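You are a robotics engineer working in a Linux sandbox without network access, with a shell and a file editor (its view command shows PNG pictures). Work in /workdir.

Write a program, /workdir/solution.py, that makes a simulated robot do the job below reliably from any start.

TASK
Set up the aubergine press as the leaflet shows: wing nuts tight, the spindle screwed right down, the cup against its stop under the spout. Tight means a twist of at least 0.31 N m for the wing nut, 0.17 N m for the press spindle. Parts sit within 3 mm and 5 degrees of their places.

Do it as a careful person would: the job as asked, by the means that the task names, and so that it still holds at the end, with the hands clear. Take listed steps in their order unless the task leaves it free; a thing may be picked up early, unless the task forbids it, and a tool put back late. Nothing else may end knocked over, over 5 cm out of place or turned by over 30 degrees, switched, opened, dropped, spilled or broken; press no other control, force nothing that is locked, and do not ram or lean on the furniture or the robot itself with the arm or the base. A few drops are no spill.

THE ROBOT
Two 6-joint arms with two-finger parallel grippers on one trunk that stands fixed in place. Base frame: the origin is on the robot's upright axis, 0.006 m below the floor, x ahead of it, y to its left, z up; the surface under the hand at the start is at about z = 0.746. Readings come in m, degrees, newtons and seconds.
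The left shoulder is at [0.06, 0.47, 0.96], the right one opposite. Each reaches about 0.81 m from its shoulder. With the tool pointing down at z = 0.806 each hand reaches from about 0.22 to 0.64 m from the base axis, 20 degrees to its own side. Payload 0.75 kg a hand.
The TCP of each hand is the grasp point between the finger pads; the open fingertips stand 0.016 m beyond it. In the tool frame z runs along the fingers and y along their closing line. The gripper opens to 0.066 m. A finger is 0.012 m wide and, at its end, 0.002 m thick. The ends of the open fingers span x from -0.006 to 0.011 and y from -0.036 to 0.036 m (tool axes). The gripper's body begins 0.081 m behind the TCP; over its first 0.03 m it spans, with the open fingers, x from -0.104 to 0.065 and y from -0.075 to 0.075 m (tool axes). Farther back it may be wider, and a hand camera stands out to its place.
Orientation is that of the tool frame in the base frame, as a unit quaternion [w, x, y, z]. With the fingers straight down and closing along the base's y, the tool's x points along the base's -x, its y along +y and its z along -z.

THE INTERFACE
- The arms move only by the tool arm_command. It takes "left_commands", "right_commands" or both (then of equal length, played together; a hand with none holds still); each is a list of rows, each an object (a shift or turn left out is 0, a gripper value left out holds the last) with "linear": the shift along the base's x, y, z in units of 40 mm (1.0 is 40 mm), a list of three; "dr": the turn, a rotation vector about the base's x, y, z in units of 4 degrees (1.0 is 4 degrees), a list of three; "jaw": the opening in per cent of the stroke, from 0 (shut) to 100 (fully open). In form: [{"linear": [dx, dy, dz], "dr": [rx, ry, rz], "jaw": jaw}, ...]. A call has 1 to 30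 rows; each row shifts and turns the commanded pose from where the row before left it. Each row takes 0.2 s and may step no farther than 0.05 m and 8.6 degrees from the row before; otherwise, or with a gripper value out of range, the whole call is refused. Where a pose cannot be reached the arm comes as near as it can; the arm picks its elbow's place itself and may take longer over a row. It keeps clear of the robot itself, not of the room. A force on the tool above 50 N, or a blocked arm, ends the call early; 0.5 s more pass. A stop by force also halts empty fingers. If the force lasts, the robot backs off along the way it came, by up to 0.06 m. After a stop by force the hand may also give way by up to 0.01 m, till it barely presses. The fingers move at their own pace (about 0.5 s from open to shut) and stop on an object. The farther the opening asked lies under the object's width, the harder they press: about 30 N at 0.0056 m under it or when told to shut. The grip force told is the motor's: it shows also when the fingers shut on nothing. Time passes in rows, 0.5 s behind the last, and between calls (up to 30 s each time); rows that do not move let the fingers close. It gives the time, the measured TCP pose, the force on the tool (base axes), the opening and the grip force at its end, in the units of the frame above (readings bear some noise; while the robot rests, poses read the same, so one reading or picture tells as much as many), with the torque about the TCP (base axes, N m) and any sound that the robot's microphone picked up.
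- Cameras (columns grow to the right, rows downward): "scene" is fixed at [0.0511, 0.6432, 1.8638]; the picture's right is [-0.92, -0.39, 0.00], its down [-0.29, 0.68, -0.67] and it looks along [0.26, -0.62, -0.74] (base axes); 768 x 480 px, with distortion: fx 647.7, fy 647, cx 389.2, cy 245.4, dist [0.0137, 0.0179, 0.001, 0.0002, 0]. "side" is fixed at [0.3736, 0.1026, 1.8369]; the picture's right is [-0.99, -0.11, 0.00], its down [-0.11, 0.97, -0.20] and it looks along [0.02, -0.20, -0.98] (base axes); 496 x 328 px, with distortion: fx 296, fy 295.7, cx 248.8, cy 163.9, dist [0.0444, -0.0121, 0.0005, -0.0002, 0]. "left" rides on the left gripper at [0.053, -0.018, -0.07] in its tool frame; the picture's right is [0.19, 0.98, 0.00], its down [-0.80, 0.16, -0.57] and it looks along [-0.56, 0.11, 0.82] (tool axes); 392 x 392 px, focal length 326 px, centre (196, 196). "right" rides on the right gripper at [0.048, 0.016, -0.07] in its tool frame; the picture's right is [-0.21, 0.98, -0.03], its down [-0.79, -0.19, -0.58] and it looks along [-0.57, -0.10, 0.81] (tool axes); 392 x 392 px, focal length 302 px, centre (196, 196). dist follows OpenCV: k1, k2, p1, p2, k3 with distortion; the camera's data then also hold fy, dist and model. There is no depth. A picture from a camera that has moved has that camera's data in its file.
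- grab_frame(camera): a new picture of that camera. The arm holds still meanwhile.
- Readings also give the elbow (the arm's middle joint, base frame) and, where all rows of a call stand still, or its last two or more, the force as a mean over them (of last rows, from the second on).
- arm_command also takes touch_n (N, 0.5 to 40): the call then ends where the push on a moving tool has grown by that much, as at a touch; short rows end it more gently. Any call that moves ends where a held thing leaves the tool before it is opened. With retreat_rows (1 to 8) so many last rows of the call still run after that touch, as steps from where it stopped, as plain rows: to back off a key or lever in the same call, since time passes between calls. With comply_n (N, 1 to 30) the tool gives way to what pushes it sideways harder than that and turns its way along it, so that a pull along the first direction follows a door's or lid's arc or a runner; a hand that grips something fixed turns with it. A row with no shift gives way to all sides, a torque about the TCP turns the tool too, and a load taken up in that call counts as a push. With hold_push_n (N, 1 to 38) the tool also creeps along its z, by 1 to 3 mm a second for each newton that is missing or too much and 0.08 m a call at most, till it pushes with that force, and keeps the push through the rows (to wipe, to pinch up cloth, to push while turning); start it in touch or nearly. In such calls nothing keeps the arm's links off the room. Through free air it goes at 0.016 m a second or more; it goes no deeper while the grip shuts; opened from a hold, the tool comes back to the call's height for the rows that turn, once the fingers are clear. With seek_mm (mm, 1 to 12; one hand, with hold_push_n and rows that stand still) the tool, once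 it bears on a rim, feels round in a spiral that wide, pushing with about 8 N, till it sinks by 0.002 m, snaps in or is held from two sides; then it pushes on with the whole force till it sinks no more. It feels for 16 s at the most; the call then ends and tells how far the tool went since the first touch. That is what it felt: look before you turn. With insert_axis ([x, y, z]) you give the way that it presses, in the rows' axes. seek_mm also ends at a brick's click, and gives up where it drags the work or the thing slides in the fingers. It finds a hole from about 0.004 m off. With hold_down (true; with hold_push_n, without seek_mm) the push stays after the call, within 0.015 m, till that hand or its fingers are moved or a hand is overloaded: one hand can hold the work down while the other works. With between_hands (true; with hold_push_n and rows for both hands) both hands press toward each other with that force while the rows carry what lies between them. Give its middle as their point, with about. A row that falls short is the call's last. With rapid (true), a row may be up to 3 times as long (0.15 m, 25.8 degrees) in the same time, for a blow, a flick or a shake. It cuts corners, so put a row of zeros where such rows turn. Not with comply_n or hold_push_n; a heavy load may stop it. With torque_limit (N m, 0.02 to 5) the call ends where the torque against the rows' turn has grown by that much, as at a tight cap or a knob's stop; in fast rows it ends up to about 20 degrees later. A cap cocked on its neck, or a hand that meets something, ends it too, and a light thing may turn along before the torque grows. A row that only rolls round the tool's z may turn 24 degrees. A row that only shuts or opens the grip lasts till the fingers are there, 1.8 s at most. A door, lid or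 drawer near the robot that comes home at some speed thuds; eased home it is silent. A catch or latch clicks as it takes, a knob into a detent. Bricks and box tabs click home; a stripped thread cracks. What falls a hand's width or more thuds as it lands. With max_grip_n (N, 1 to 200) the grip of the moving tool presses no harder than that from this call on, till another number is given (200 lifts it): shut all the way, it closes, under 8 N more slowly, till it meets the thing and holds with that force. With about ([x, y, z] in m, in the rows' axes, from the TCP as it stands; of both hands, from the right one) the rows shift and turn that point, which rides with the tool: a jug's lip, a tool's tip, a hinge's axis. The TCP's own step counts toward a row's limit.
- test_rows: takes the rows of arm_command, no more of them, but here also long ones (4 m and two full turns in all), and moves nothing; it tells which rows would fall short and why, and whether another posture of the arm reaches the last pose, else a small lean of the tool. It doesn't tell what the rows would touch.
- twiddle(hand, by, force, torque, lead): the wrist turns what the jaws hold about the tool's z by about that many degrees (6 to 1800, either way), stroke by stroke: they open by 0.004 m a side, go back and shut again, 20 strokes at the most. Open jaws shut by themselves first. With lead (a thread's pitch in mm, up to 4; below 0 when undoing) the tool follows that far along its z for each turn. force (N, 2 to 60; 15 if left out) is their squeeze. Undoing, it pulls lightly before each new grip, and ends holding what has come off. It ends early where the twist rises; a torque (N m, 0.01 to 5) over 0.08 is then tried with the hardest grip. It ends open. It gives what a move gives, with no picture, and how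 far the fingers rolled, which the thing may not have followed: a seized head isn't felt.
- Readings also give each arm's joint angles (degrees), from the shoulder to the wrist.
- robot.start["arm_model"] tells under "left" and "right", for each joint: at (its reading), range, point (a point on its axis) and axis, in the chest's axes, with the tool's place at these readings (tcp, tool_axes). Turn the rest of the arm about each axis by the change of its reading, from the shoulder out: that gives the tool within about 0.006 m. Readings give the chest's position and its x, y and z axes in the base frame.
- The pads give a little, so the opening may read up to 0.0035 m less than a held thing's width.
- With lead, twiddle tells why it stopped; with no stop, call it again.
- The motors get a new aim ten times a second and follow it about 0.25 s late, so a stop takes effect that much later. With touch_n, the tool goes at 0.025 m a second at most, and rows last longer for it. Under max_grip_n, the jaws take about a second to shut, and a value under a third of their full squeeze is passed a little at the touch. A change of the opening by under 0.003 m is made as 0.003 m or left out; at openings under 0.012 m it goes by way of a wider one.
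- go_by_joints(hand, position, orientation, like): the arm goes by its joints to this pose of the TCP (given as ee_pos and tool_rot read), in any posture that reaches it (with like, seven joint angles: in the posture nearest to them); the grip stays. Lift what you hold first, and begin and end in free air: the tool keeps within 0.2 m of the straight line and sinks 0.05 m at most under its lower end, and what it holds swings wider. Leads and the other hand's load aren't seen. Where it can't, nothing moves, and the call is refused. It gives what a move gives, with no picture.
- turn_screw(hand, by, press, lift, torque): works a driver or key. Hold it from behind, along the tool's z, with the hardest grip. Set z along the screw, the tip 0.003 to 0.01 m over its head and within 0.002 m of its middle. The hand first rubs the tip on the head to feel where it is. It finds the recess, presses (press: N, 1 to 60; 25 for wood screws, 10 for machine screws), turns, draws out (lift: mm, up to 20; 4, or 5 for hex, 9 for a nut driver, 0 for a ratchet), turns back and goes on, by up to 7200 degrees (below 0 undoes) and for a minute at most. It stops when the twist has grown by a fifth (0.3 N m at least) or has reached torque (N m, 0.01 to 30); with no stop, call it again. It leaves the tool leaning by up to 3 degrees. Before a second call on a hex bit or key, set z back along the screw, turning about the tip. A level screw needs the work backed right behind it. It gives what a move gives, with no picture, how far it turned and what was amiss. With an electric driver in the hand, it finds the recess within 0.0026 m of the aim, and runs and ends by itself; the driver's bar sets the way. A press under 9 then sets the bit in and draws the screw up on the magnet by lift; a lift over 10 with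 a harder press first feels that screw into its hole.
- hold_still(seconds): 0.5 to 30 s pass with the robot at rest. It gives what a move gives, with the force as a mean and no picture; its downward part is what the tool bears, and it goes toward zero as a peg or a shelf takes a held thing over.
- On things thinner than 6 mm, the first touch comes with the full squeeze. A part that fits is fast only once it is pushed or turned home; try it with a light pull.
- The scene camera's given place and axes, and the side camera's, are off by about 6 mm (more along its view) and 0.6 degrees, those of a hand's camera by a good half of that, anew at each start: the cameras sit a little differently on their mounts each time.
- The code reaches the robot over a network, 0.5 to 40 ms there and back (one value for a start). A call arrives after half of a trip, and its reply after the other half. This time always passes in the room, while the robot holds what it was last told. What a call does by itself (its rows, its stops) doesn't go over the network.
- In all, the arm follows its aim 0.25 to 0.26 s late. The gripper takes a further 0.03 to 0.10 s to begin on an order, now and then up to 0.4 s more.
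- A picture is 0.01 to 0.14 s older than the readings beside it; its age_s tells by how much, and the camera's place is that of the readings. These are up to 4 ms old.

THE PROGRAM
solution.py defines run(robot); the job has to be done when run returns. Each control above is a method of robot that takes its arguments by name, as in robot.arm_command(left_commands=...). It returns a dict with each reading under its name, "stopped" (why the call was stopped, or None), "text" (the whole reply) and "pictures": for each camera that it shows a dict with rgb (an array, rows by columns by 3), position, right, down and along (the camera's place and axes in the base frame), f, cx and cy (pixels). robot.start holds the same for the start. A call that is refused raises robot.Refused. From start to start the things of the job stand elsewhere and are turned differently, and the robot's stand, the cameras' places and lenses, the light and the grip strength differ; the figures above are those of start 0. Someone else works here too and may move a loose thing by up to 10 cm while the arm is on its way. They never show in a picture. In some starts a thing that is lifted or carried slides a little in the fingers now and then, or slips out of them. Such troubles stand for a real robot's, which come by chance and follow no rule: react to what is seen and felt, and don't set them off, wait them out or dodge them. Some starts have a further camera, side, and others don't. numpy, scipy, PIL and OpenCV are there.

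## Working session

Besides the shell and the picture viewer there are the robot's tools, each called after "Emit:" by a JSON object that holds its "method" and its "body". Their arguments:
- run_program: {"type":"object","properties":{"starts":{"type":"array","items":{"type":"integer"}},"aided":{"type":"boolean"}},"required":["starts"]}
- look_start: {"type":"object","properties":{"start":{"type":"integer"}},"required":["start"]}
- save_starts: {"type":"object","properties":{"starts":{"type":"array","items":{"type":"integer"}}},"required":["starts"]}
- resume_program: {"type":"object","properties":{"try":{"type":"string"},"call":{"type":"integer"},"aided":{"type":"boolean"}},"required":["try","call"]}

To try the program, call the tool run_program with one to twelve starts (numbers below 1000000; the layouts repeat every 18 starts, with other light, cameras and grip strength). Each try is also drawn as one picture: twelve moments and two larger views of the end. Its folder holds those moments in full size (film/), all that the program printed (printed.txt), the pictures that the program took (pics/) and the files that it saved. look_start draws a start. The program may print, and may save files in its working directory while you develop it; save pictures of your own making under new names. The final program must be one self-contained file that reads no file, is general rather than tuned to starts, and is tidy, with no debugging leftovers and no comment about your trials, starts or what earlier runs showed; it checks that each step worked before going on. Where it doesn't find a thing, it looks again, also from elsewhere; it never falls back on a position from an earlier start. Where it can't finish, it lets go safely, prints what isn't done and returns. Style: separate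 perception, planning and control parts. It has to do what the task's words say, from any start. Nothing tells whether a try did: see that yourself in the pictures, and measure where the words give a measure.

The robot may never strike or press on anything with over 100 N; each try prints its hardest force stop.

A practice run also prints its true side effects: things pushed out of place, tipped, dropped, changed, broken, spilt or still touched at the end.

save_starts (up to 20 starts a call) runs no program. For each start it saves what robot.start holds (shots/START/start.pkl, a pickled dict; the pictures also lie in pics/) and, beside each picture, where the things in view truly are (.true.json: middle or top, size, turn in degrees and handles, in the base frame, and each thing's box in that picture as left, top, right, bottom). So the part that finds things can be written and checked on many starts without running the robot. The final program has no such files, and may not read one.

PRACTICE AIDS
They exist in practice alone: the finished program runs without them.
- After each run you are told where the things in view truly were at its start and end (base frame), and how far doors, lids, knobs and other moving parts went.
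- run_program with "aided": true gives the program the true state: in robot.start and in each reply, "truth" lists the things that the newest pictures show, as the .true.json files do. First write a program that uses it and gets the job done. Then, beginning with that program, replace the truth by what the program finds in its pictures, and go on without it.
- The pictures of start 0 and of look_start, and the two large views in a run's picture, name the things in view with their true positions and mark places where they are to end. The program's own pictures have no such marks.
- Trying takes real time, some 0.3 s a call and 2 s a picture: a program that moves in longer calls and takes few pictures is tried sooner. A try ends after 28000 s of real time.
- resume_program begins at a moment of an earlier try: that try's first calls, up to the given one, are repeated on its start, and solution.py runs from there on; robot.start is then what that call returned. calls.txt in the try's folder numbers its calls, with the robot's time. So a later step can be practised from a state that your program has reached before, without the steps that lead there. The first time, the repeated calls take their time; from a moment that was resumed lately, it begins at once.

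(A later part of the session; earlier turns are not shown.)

```bash
cd /workdir && wc -l src/*.py && cat src/f_plan.py
```

```text
   180 src/a_geom.py
   191 src/b_shapes.py
   279 src/c_calib.py
   233 src/d_vision.py
    82 src/e_scene.py
   332 src/f_plan.py
   195 src/g_control.py
   326 src/h_job.py
   146 src/i_steps.py
    93 src/kin.py
  2057 total


# ======================================================================================
# Planning
# ======================================================================================

Grip = namedtuple("Grip", "point turn pad width cost", defaults=(0.0,))
Grip.__doc__ = """A way to hold a thing (mm, degrees): its point between the pads, the tool's heading from its x axis,
how far that point lies behind the fingertips, and its width there."""
Handling = namedtuple("Handling", "grips leans force lift")
Handling.__doc__ = """How a kind of thing is carried: the tool's leans, best first, the squeeze (N), the lift (mm)."""
Thread = namedtuple("Thread", "holds pitch travel snug tight")
Thread.__doc__ = """How a thing is screwed: grips with their play (degrees), pitch and way (mm), and the twists, as the
wrist reads them with its own friction, at which it bears and at which it is tight (N m)."""
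Place = namedtuple("Place", "poses entry sweep", defaults=(0.0,))
Place.__doc__ = """One end of a carry: poses that will do, the offset of the way in, a turn to leave room for."""
Hold = namedtuple("Hold", "cost hand grip tool")
Hold.__doc__ = """A grip by one hand at one lean; tool is the tool's pose in the thing's frame."""
Leg = namedtuple("Leg", "cost hold start goal")
Leg.__doc__ = """One carry, with the thing's pose at each end."""
Stance = namedtuple("Stance", "cost hand lean low high")
Stance.__doc__ = """The tool's lean, and the headings between which it swings to screw a thing."""

BOSS, WING_TIPS, KNOB = Grip((0, 0, 8.5), 0, 3, 18), Grip((0, 0, 14.5), 90, 7, 46), Grip((0, 0, 87), 0, 10, 49)
HANDLING = {
    "basket": Handling([Grip((0, y, 72), 0, 9, 4) for y in (47.4, -47.4)], (10, 20, 30, 38, 45), 200, 35),
    "plunger": Handling([Grip((0, 0, 37), 0, 7, 30)], (25, 35, 42, 46, 50, 54, 12, 0), 200, 30),
    "tube": Handling([Grip((0, 0, 140), 0, 12, 20)], (50, 60, 40, 70, 30, 78, 20), 200, 45),
    "crossbar": Handling([Grip((-x, 0, 9), 0, 4, 34, 0.02 * x) for x in (0, 14, 28)], (20, 30, 38, 44, 49, 10), 200, 35),
    "nut": Handling([BOSS._replace(turn=a, cost=0.04 * abs(a)) for a in (0, -14, 14)]
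                    + [WING_TIPS._replace(turn=90 + a, cost=1.2 + 0.1 * abs(a)) for a in (0, -8, 8)],
                    (15, 22, 28, 34, 40, 46, 5), 200, 30),
    "spindle": Handling([KNOB], (15, 25, 32, 39, 46, 53, 60, 5), 200, 50),
    "cup": Handling([Grip((0, 0, 31), 0, 9, 55)], (30, 38, 43, 48, 20, 53, 10), 15, 30),
}
THREADS = {"nut": Thread(((BOSS, 14), (WING_TIPS, 6)), 1.2, 8, 0.3, 0.56),
           "spindle": Thread(((KNOB, 6),), 2.0, 22, 0.27, 0.42)}
JOINT_LOW = np.radians([-167, -96, 30, -167, 15, -167])
JOINT_HIGH = np.radians([167, 67, 165, 167, 119, 167])
JOINT_RAMP = np.radians([15, 8, 25, 15, 20, 15])
PAD_MIDDLE, FINGERTIP = 3.0, 16.0
HOVER = 14 * MM
RELAY_COST = 1.5


def finger_probes():
    """Points on the skin of a finger whose pad is at y = 0."""
    zs, sections = (-80, -55, -35, 16), np.array([(-24, 31, 6, 26), (-24, 31, 5.5, 26), (-19, 25, 3.5, 22), (-3, 9, 0, 2)])
    points = []
    for z in (*range(-80, -24, 8), *range(-24, 17, 5)):
        x0, x1, y0, y1 = (np.interp(z, zs, values) for values in sections.T)
        points += [(x, y, z) for x in np.linspace(x0, x1, 2 + int((x1 - x0) / 9)) for y in (y0, y1)]
        points += [(x, (y0 + y1) / 2, z) for x in (x0, x1)]
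    return np.array(points) * MM


FINGER_PROBES = finger_probes()
BODY_BALLS = np.array([(1, y, -92, 24) for y in range(-60, 61, 15)] + [(-2, 0, z, 36) for z in (-125, -150, -175)]
                      + [(-84, 0, -118, 36), (-52, 0, -122, 28)]) * MM


def strain(q, give=0.15):
    """How near a posture is to full stretch, a straight wrist or a joint's end; infinite if too near."""
    slack = np.minimum(np.minimum(q - JOINT_LOW, JOINT_HIGH - q) / JOINT_RAMP, 1)
    return math.inf if slack.min() < -give else float(((1 - slack) ** 2 - 10 * np.minimum(slack, 0)).sum())


def spun(pose, step_deg):
    """The pose turned about its own axis in steps all the way round."""
    return [pose @ Pose(r=rot_z(a * DEG)) for a in range(0, 360, step_deg)]


def approach(grasp):
    """The tool's poses on the way to a grasp: where it takes a last look, above the grasp, and the grasp."""
    above = grasp.shifted(0.028 * UP)
    return [above.shifted(-0.04 * grasp.r[:, 2]).turned(0.15 * np.cross(UP, grasp.r[:, 2])), above, grasp]


def alike(thing):
    """The poses in which the thing would look just as it does."""
    return spun(thing.pose, SYMMETRY.get(thing.kind, 10))


def grip_pose(grip, scale, lean):
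    """The tool's pose in the thing's frame."""
    axes = tool_axes(grip.turn * DEG, lean)
    return Pose((np.multiply(grip.point, scale) - axes @ [PAD_MIDDLE, 0, FINGERTIP - grip.pad]) * MM, axes)


def opening_for(grip):
    return min((grip.width + 20) * MM, JAW_STROKE)


def holds(thing):
    handling = HANDLING[thing.kind]
    return [Hold(0.08 * rank + grip.cost, hand, grip, grip_pose(grip, thing.scale, lean * DEG))
            for hand in SIDE for rank, lean in enumerate(handling.leans) for grip in handling.grips]


def best_leg(thing, takes, puts):
    """The cheapest carry, given each hold's best (cost, pose) at its two ends."""
    legs = [Leg(hold.cost + take[0] + 1.5 * put[0], hold, take[1], put[1])
            for hold, take, put in zip(holds(thing), takes, puts) if take and put]
    return min(legs, key=lambda leg: leg.cost, default=Leg(math.inf, None, None, None))


def screwing_pose(thing, grip, lean, heading):
    return Pose(thing.pose.p, rot_z(heading - grip.turn * DEG)) @ grip_pose(grip, thing.scale, lean)


def next_stroke(thing, stance):
    """The heading, and the grip, at which the longest clockwise stroke begins."""
    period, options = SYMMETRY[thing.kind] * DEG, []
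    cramped = stance.high - stance.low < period / len(THREADS[thing.kind].holds)
    for grip, play in THREADS[thing.kind].holds:
        last = stance.high + play * DEG
        square = last - (last - thing.pose.yaw - grip.turn * DEG) % period
        options.append((min(square + cramped * play * DEG, stance.high), grip))
    return max(options)


def cheapest(options, extra_cost):
    """The option (cost, ...) that is cheapest once a dear extra cost is added, or None."""
    best = None
    for option in sorted((o for o in options if o[0] < math.inf), key=lambda o: o[0]):
        if best and option[0] >= best[0]:
            break
        cost = option[0] + extra_cost(*option[1:])
        if cost < (best[0] if best else math.inf):
            best = (cost, *option[1:])
    return best


def crowding(clearance, least, ample):
    return math.inf if clearance < least else 2 * max(0.0, (ample - clearance) / (ample - least)) ** 2


class Planner:
    """Chooses grips, viewpoints and free routes. It moves nothing."""

    def __init__(self, rig, scene):
        self.rig, self.scene = rig, scene
        self.arms = {}

    def note_arms(self, joints, openings):
        self.arms = {hand: (joints[hand], openings[hand]) for hand in SIDE}

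    def obstacles(self, hand=None, without=None):
        """The things about, and with a hand named, the other arm and its load."""
        things = self.scene.others(without) + [Thing("trunk", Pose())]
        if hand:
            (q, opening), load = self.arms[OTHER[hand]], self.scene.held.get(OTHER[hand])
            things += self.rig.bodies(OTHER[hand], q, opening)
            things += [load.at(self.rig.tool(OTHER[hand], q) @ load.pose)] if load else []
        return things

    def balls(self, hand, qs, opening, load):
        """Middles (posture x ball x 3) and radii of balls that cover the arm and its load."""
        finger, camera = FINGER_PROBES + [0, opening / 2, 0], self.rig.mount(hand) @ [0, 0, -13 * MM]
        points = np.vstack([finger, finger * [1, -1, 1]] + ([load.surface()] if load else []))
        balls = np.vstack([np.pad(points, ((0, 0), (0, 1))), BODY_BALLS, [*camera, 14 * MM],
                           [32 * MM, camera[1], -84 * MM, 10 * MM]])
        middles = []
        for q in qs:
            hinges, tool = self.rig.limbs(hand, q)
            middles.append(np.vstack([tool @ balls[:, :3], np.linspace(hinges[1], hinges[2], 8)]))
        return np.array(middles), np.concatenate([balls[:, 3], np.full(8, 40 * MM)])

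    def clearance(self, hand, qs, opening, obstacles, load=None, finger_bonus=0.0, floor=0.015):
        """For each posture the least distance, up to 5 cm, to the obstacles and to a floor above the table."""
        middles, radii = self.balls(hand, qs, opening, load)
        radii = np.broadcast_to(np.where(radii, radii, -finger_bonus), middles.shape[:2])
        gaps = np.minimum(middles[..., 2] - np.minimum(radii, 9 * radii) - self.rig.table - floor, 0.05)
        for thing in obstacles:
            near = thing.bounds_distance(middles) - radii < gaps.min(1, keepdims=True)
            if near.any():
                gaps[near] = np.minimum(gaps[near], thing.distance(middles[near]) - radii[near])
        return gaps.min(1)

    def blend(self, hand, a, b):
        """Postures from a to b; a load tilts no more than it must. None if the arm can't follow them."""
        shares = np.linspace(0, 1, 3 + int(np.abs((b - a) * [1, 1, 0.7, 0.4, 0.4, 0.4]).max() / (1.2 * DEG)))
        qs = a + np.outer(shares, b - a)
        if hand in self.scene.held:
            ups = [self.rig.tool(hand, q).r[2] for q in (a, b)]
            for i, share in enumerate(shares):
                hinges, tool = self.rig.limbs(hand, qs[i])
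                righting = np.cross(tool.r @ unit(ups[0] + share * (ups[1] - ups[0])), UP)
                qs[i] = self.rig.joints(hand, tool.turned(righting, hinges[2]))
            if np.abs(np.diff(qs, axis=0)).max() > 15 * DEG or max(strain(q, 0.35) for q in qs) == math.inf:
                return None
        return qs

    def retreats(self, hand, q):
        """The posture itself, and some with the tool higher and nearer to the shoulder."""
        tool = self.rig.tool(hand, q)
        inward = unit(level(shoulder(hand) - tool.p))
        qs = [self.rig.joints(hand, tool.shifted(up * UP + back * inward))
              for up in (0.0, 0.04, 0.1, 0.18, 0.28) for back in (0.0, 0.05, 0.12, 0.22) if up or back]
        return [q] + [v for v in qs if strain(v) < math.inf]

    def route(self, hand, goal):
        """Finely spaced postures that lead the arm, with what it holds, to the goal posture."""
        (start, opening), load = self.arms[hand], self.scene.held.get(hand)
        obstacles, known = self.obstacles(hand), {}
        ends = np.array([self.rig.tool(hand, q).p for q in (start, goal)])
        end_gaps = self.clearance(hand, [start, goal], opening, obstacles, load)

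        def stretch(a, b, margin):
            key = a.tobytes() + b.tobytes()
            if key not in known:
                qs, least = self.blend(hand, a, b), -1.0
                if qs is not None:
                    places = np.array([self.rig.tool(hand, q).p for q in qs])
                    gaps = self.clearance(hand, qs, opening, obstacles, load)
                    excused = (end_gaps - 2 * MM + 0.12 * norm(places[:, None] - ends)).min(1)
                    least = gaps[gaps < excused].min(initial=1.0)
                known[key] = qs, least
            return known[key][0] if known[key][1] > margin else None

        ways = [[start, a, b, goal] for a in self.retreats(hand, start) for b in self.retreats(hand, goal)]
        ways.sort(key=lambda way: np.abs(np.diff(way, axis=0)[:, :3]).max(1).sum())
        for margin in (0.035, 0.02, 0.008):
            for way in ways:
                if all(stretch(way[i], way[i + 1], margin) is not None for i in (0, 2, 1)):
                    return np.vstack([stretch(a, b, margin) for a, b in zip(way, way[1:])])
        raise Trouble(f"the {hand} arm has no free route")

    def lookout(self, hand, points, distance, eyes=(), screens=()):
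        """A posture from which the hand's camera sees the points well, and not as the eyes before did."""
        middle, obstacles, options = points.mean(0), self.obstacles(hand) + list(screens), []
        for turn, lean, far in itertools.product(range(-90, 91, 15), range(-25, 56, 16), (1, 1.3, 1.7, 2.2)):
            axes = tool_axes(bearing(middle - shoulder(hand)) + turn * DEG, lean * DEG)
            camera = Pose(r=axes) @ self.rig.mount(hand)
            ray = camera.r @ unit([0, -0.17, 1])
            q = self.rig.joints(hand, Pose(middle - far * distance * ray - camera.p, axes))
            sameness = sum(4 * max(0.0, 1 - norm(np.cross(ray, unit(middle - eye))) / 0.75) for eye in eyes)
            cost = strain(q) + 1.5 * far + sameness + 0.3 * np.abs(q - self.arms[hand][0]).max()
            options.append((cost, q, middle - far * distance * ray))

        def hindrance(q, eye):
            cost = crowding(self.clearance(hand, [q], JAW_STROKE, obstacles)[0], 0.028, 0.045)
            if cost < math.inf:
                lifted = points + 3 * MM * unit(eye - points)
                cost += 6 * np.any([thing.hides(eye, lifted) for thing in obstacles], axis=0).mean()
            return cost

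        best = cheapest(options, hindrance)
        if best is None:
            raise Trouble(f"the {hand} camera can't be brought into view")
        return best[1]

    def tightness(self, hand, qs, opening, obstacles):
        gaps = self.clearance(hand, qs, opening, obstacles, finger_bonus=3 * MM, floor=0.0)
        return crowding(gaps.min(), 3 * MM, 13 * MM)

    def best_end(self, name, hold, place):
        """The cheapest (cost, pose) among the poses at one end of a carry with this hold, or None."""
        options = []
        for pose in place.poses:
            tool = pose @ hold.tool
            if tool.r[2, 2] < 0 and strain(self.rig.joints(hold.hand, tool)) < math.inf:
                tools = [tool.shifted(t * place.entry) for t in (1, 0.6, 0.3)] + approach(tool)
                tools += [tool.turned(t * place.sweep * UP, pose.p) for t in (0.5, 1) if place.sweep]
                qs = np.array([self.rig.joints(hold.hand, t) for t in tools])
                cost = max(map(strain, qs)) + 0.05 * (np.ptp(qs, axis=0).max() ** 4 + qs[0, 5] ** 2) + 6 * pose.tilt
                options.append((cost, pose, qs))
        obstacles = self.obstacles(without=name)
        return cheapest(options, lambda pose, qs: self.tightness(hold.hand, qs, opening_for(hold.grip), obstacles))

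    def ends(self, name, place):
        return [self.best_end(name, hold, place) for hold in holds(self.scene.things[name])]

    def spare_places(self, name, thing):
        """Free places on the table where both hands reach, the roomiest first."""
        obstacles, places = self.obstacles(without=name), []
        spots = np.array(list(itertools.product(np.arange(0.25, 0.46, 0.02), np.arange(-0.14, 0.15, 0.02),
                                                [self.rig.table])))
        for yaw in range(0, 180, 20) if SYMMETRY.get(thing.kind) == 180 else [0]:
            points = spots[:, None] + thing.at(Pose(r=rot_z(yaw * DEG))).surface()[::3]
            room = np.min([obstacle.distance(points).min(1) for obstacle in obstacles], axis=0)
            for side in (-0.05, 0.05):
                best = np.argmax(np.minimum(room, 0.07) - 0.25 * norm(spots[:, :2] - [0.3, side]))
                if room[best] > 0.02:
                    places.append((room[best], Place(alike(thing.at(Pose(spots[best], rot_z(yaw * DEG)))), HOVER * UP)))
        return [place for _, place in sorted(places, key=lambda item: -item[0])]

    def carry(self, name, place):
        """The whole cost, the next carry toward the place, and the spare place where that ends, if the thing has to
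        change hands or be taken anew."""
        thing = self.scene.things[name]
        takes, puts = self.ends(name, Place(alike(thing), HANDLING[thing.kind].lift * MM * UP)), self.ends(name, place)
        direct = best_leg(thing, takes, puts)
        options = [(direct.cost, direct, None)]
        if direct.cost > RELAY_COST and thing.kind != "spindle":
            for spare in self.spare_places(name, thing):
                between = self.ends(name, spare)
                first = best_leg(thing, takes, between)
                options.append((first.cost + best_leg(thing, between, puts).cost + RELAY_COST, first, spare))
        return min(options, key=lambda option: option[0])

    def room_to_turn(self, hand, axis):
        """How far, up to a quarter turn, the tool can swing clockwise about the upright through this point."""
        (q, opening), room = self.arms[hand], 20 * DEG
        tool, obstacles = self.rig.tool(hand, q), self.obstacles(hand)
        while room < 89 * DEG:
            q = self.rig.joints(hand, tool.turned(-(room + 5 * DEG) * UP, axis))
            if strain(q) + self.tightness(hand, [q], opening + 21 * MM, obstacles) == math.inf:
                break
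            room += 5 * DEG
        return room

    def stance(self, name):
        """The stance with the longest easy strokes, from where the thing sits to the end of its thread."""
        thing, options = self.scene.things[name], []
        thread = THREADS[thing.kind]
        for hand, lean in itertools.product(SIDE, np.radians(np.arange(12, 62, 3))):
            headings = bearing(thing.pose.p - shoulder(hand)) + np.radians(np.arange(-99, 100, 3))
            tools = [screwing_pose(thing, thread.holds[0][0], lean, heading) for heading in headings]
            qs = np.array([[self.rig.joints(hand, tool.shifted(-sunk * MM * UP)) for tool in tools]
                           for sunk in (0, thread.travel)])
            strains = np.apply_along_axis(strain, 2, qs).max(0)
            for steps in (21, 24, 28, 32, 42):
                for first in range(len(headings) - steps):
                    span = slice(first, first + steps + 1)
                    cost = strains[span].max() + 1.5 * lean + 150 / min(steps, 32 if thing.kind == "nut" else 42)
                    options.append((cost, hand, lean, headings[first], headings[first + steps], qs[0, span][::3]))
        obstacles = self.obstacles(without=name)
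        best = cheapest(options, lambda hand, *rest: self.tightness(hand, rest[-1], JAW_STROKE, obstacles) / 4)
        if best is None:
            raise Trouble(f"no hand can turn the {name}")
        return Stance(*best[:-1])
```

```bash
cd /workdir && cat src/g_control.py
```

```text
# ======================================================================================
# Control
# ======================================================================================

JOINT_SCATTER = np.array([0.06, 0.12, 0.25, 0.2, 0.2, 0.2]) * DEG
JOINT_GIVE = np.array([0.0, 0.43, 0.15, 0.7, 0.7, 0.0]) * DEG  # for each N m
JOINT_PACE = np.array([3.0, 3.0, 4.0, 5.5, 5.0, 7.0]) * DEG


class Link:
    """The line to the robot; keeps the newest readings."""

    def __init__(self, robot):
        self.robot, self.reply = robot, robot.start

    def call(self, name, **arguments):
        try:
            self.reply = getattr(self.robot, name)(**arguments)
        except self.robot.Refused as refusal:
            raise Trouble(f"the robot refused {name}: {refusal}") from refusal
        return self.reply

    def joints(self):
        return {hand: inverse(hand, read_pose(self.reply, hand)) for hand in SIDE}

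    def openings(self):
        return {hand: self.reply[hand + "_opening"] for hand in SIDE}

    def picture(self, camera):
        return self.robot.grab_frame(camera=camera)["pictures"][camera]


class Halted(Trouble):
    """The robot ended a move early."""


class Arm:
    """Moves one soft arm. Each joint rests anywhere within a friction band about its aim, so the
    aim is led ahead to move a joint and set in the middle of the band to keep it still."""

    def __init__(self, link, rig, hand):
        self.link, self.rig, self.hand = link, rig, hand
        self.bias, self.load = np.zeros(6), 0.0
        self.aim = self.q - self.band(self.q)[0]

    @property
    def q(self):
        return inverse(self.hand, read_pose(self.link.reply, self.hand))

    @property
    def tool(self):
        return self.rig.tool(self.hand, self.q)

    @property
    def opening(self):
        return self.link.reply[self.hand + "_opening"]

    @property
    def heading(self):
        return bearing(self.tool.r[:, 1]) - 90 * DEG

    @property
    def twist(self):
        """The torque about the upright with which the tool is held back from turning clockwise."""
        return self.link.reply[self.hand + "_ft_torque"][2]

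    def give(self, q):
        """How far each joint gives to a newton of load."""
        return -JOINT_GIVE * jacobian(self.hand, q)[2]

    def band(self, q):
        """The middle and the half width of each joint's band, from its aim."""
        elbow, wrist, tool = skeleton(self.hand, q)
        reach = norm(level(wrist + 0.1 * tool.r[:, 2] - shoulder(self.hand)))
        droop = 0.4 * jacobian(self.hand, q)[3:].T @ np.cross(UP, tool.r[:, 2])
        middle = np.radians([0.0, 2.9 * reach, 0.32, droop[3], droop[4], 0.0])
        half = np.radians([0.16, 0.25 + 1.8 * reach, 0.45, 0.15, 0.2, 0.15])
        sag = self.load * self.give(q)
        return middle + sag + self.bias, half + 0.4 * abs(sag)

    def relax(self):
        """Sets each aim to where the joint is, so that the arm neither presses nor creeps. Rows only tell changes
        and their errors add up, so the aim is given outright."""
        self.bias = np.zeros(6)
        aim = self.q - self.band(self.q)[0]
        pose = forward(self.hand, aim)
        x, y, z, w = Rotation.from_matrix(pose.r).as_quat()
        with suppress(Trouble):
            self.link.call("go_by_joints", hand=self.hand, position=pose.p.tolist(), orientation=[w, x, y, z],
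                           like=self.link.reply[self.hand + "_joint angles"])
            self.aim = aim

    def send(self, aims, rest=1, **limits):
        """Plays these aims, one a row unless a step is too long for that."""
        poses = [forward(self.hand, self.aim)]
        for before, aim in zip([self.aim] + aims, aims):
            step = forward(self.hand, aim).minus(poses[-1])
            pieces = 1 + int(max(norm(step[:3]) / 0.047, norm(step[3:]) / (8 * DEG)))
            poses += [forward(self.hand, q) for q in np.linspace(before, aim, pieces + 1)[1:]]
        steps = [b.minus(a) for a, b in zip(poses, poses[1:])] + [np.zeros(6)] * rest
        rows = [{"linear": (s[:3] / 0.04).tolist(), "dr": (s[3:] / (4 * DEG)).tolist()} for s in steps]
        self.aim = aims[-1]
        for i in range(0, len(rows), 30):
            reply = self.link.call("arm_command", **{self.hand + "_commands": rows[i:i + 30]}, **limits)
            if reply["stopped"] or "out of reach" in reply["text"]:
                self.aim = self.q if reply["stopped"] else self.aim
                self.relax()
                raise Halted(f"the {self.hand} arm was stopped: {reply['stopped'] or 'out of reach'}")

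    def follow(self, path, rest=2, **limits):
        """Takes the joints through these values, one a row."""
        path = np.array([self.q, *path])
        ways = np.clip(np.diff(path, axis=0) / (0.03 * DEG), -1, 1)
        aims = []
        for q, way in zip(path, [0.7 * ways[0], *ways]):
            middle, half = self.band(q)
            aims.append(q - middle + way * half)
        self.send(aims, rest, **limits)

    def travel(self, route, pace=1.0, **limits):
        """Follows a finely spaced route, easing in and out."""
        route = np.array(route)
        done = np.concatenate([[0], np.cumsum(np.abs(np.diff(route, axis=0) / JOINT_PACE).max(1) + 1e-9)]) / pace
        rows = int(done[-1]) + 3
        speeds = np.minimum(np.minimum(np.arange(1, rows + 1), np.arange(rows, 0, -1)), 3)
        marks = done[-1] * np.cumsum(speeds) / speeds.sum()
        self.follow(np.column_stack([np.interp(marks, done, joint) for joint in route.T]), **limits)

    def slide(self, goal, pace=0.5):
        """Moves the tool in a straight line."""
        self.travel([self.rig.joints(self.hand, pose) for pose in straight(self.tool, goal, 16)], pace)

    def lift(self, height):
        """Raises a new load, and learns its weight from how far the shoulder lags."""
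        goal = self.tool.shifted(height * UP)
        for _ in range(4):
            self.slide(goal, 0.3)
            lag = self.q[1] - self.rig.joints(self.hand, goal)[1]
            self.load = float(np.clip(self.load + lag / (1.4 * self.give(self.q)[1]), 0, 11))
            if goal.p[2] - self.tool.p[2] < 6 * MM:
                break

    def swing(self, axis, angle, goal=None, pace=1.0, **limits):
        """Turns the tool about the upright through a point; on the way it makes up what it would miss a goal by."""
        start = self.tool
        poses = straight(start, goal.turned(-angle * UP, axis) if goal else start, 24)
        self.travel([self.rig.joints(self.hand, pose.turned(part * UP, axis))
                     for pose, part in zip(poses, np.linspace(0, angle, 24))], pace, **limits)

    def miss(self, goal, point):
        """How far this point of the tool frame, and the tool's turn, are from where the goal has them."""
        return (goal @ Pose(point)).minus(self.tool @ Pose(point))

    def nudge(self, goal, point, tolerance, push=None):
        """One small move toward the goal by as few joints as will do. The push turns the shoulder's aim
        on downward. Gives how far each joint ended from where it was expected."""
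        q, miss = self.q, self.miss(goal, point) / tolerance
        effect = jacobian(self.hand, q + self.rig.errors[self.hand][12:], point) / tolerance[:, None]
        steps = [np.linalg.lstsq(effect * chosen, miss, rcond=1e-6)[0] * chosen
                 for chosen in itertools.product((0, 1), repeat=6)]
        step = min((s for s in steps if push is None or s[1] >= 0), key=lambda s: ((effect @ s - miss) ** 2).sum()
                   + ((effect * (s != 0) * (JOINT_SCATTER + 0.1 * abs(s))) ** 2).sum() * 0.5)
        middle, half = self.band(q)
        aim = q + step - middle + np.sign(step) * half
        if push is not None:
            aim[1] = q[1] + step[1] - middle[1] + half[1] + push
        with suppress(Halted):  # near full stretch the joints' friction alone can read as an overload
            self.send([aim])
        return self.q - q - step

    def settle(self, goal, point=(0.0, 0.0, 0.0), aside=1 * MM, height=2 * MM, turn=1 * DEG, tries=12):
        """Brings the tool to the goal in free air; tells whether it came near."""
        tolerance = np.array([aside, aside, height, turn, turn, turn])
        for attempt in range(tries + 1):
            miss = self.miss(goal, point) / tolerance
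            worst = max(norm(miss[:2]), abs(miss[2]), norm(miss[3:]))
            if worst < 1 + attempt / tries or attempt == tries:
                return worst < 4
            self.bias = np.clip(self.bias + 0.25 * self.nudge(goal, point, tolerance), -0.7 * DEG, 0.7 * DEG)

    def lower(self, goal, point=(0.0, 0.0, 0.0), firmness=1.3 * DEG):
        """Goes straight down to the goal, or until something bears the tool; gives the height that is left."""
        tolerance, step = np.array([0.6 * MM, 0.6 * MM, 1.5 * MM, DEG, DEG, DEG]), 3.5 * MM
        push, height = 0.0, -self.miss(goal, point)[2]
        while push < firmness and height > 0:
            self.nudge(goal.shifted((height - step) * UP), point, tolerance, push)
            sunk, height = height + self.miss(goal, point)[2], -self.miss(goal, point)[2]
            push = push + 0.45 * DEG if sunk < 0.9 * MM else max(push - 0.3 * DEG * (sunk > step), 0.0)
        return height

    def jaws(self, opening, force=200):
        rows = [{"jaw": float(np.clip(100 * opening / JAW_STROKE, 0, 100))}, {"linear": [0, 0, 0]}]
        self.link.call("arm_command", max_grip_n=force, **{self.hand + "_commands": rows})
```

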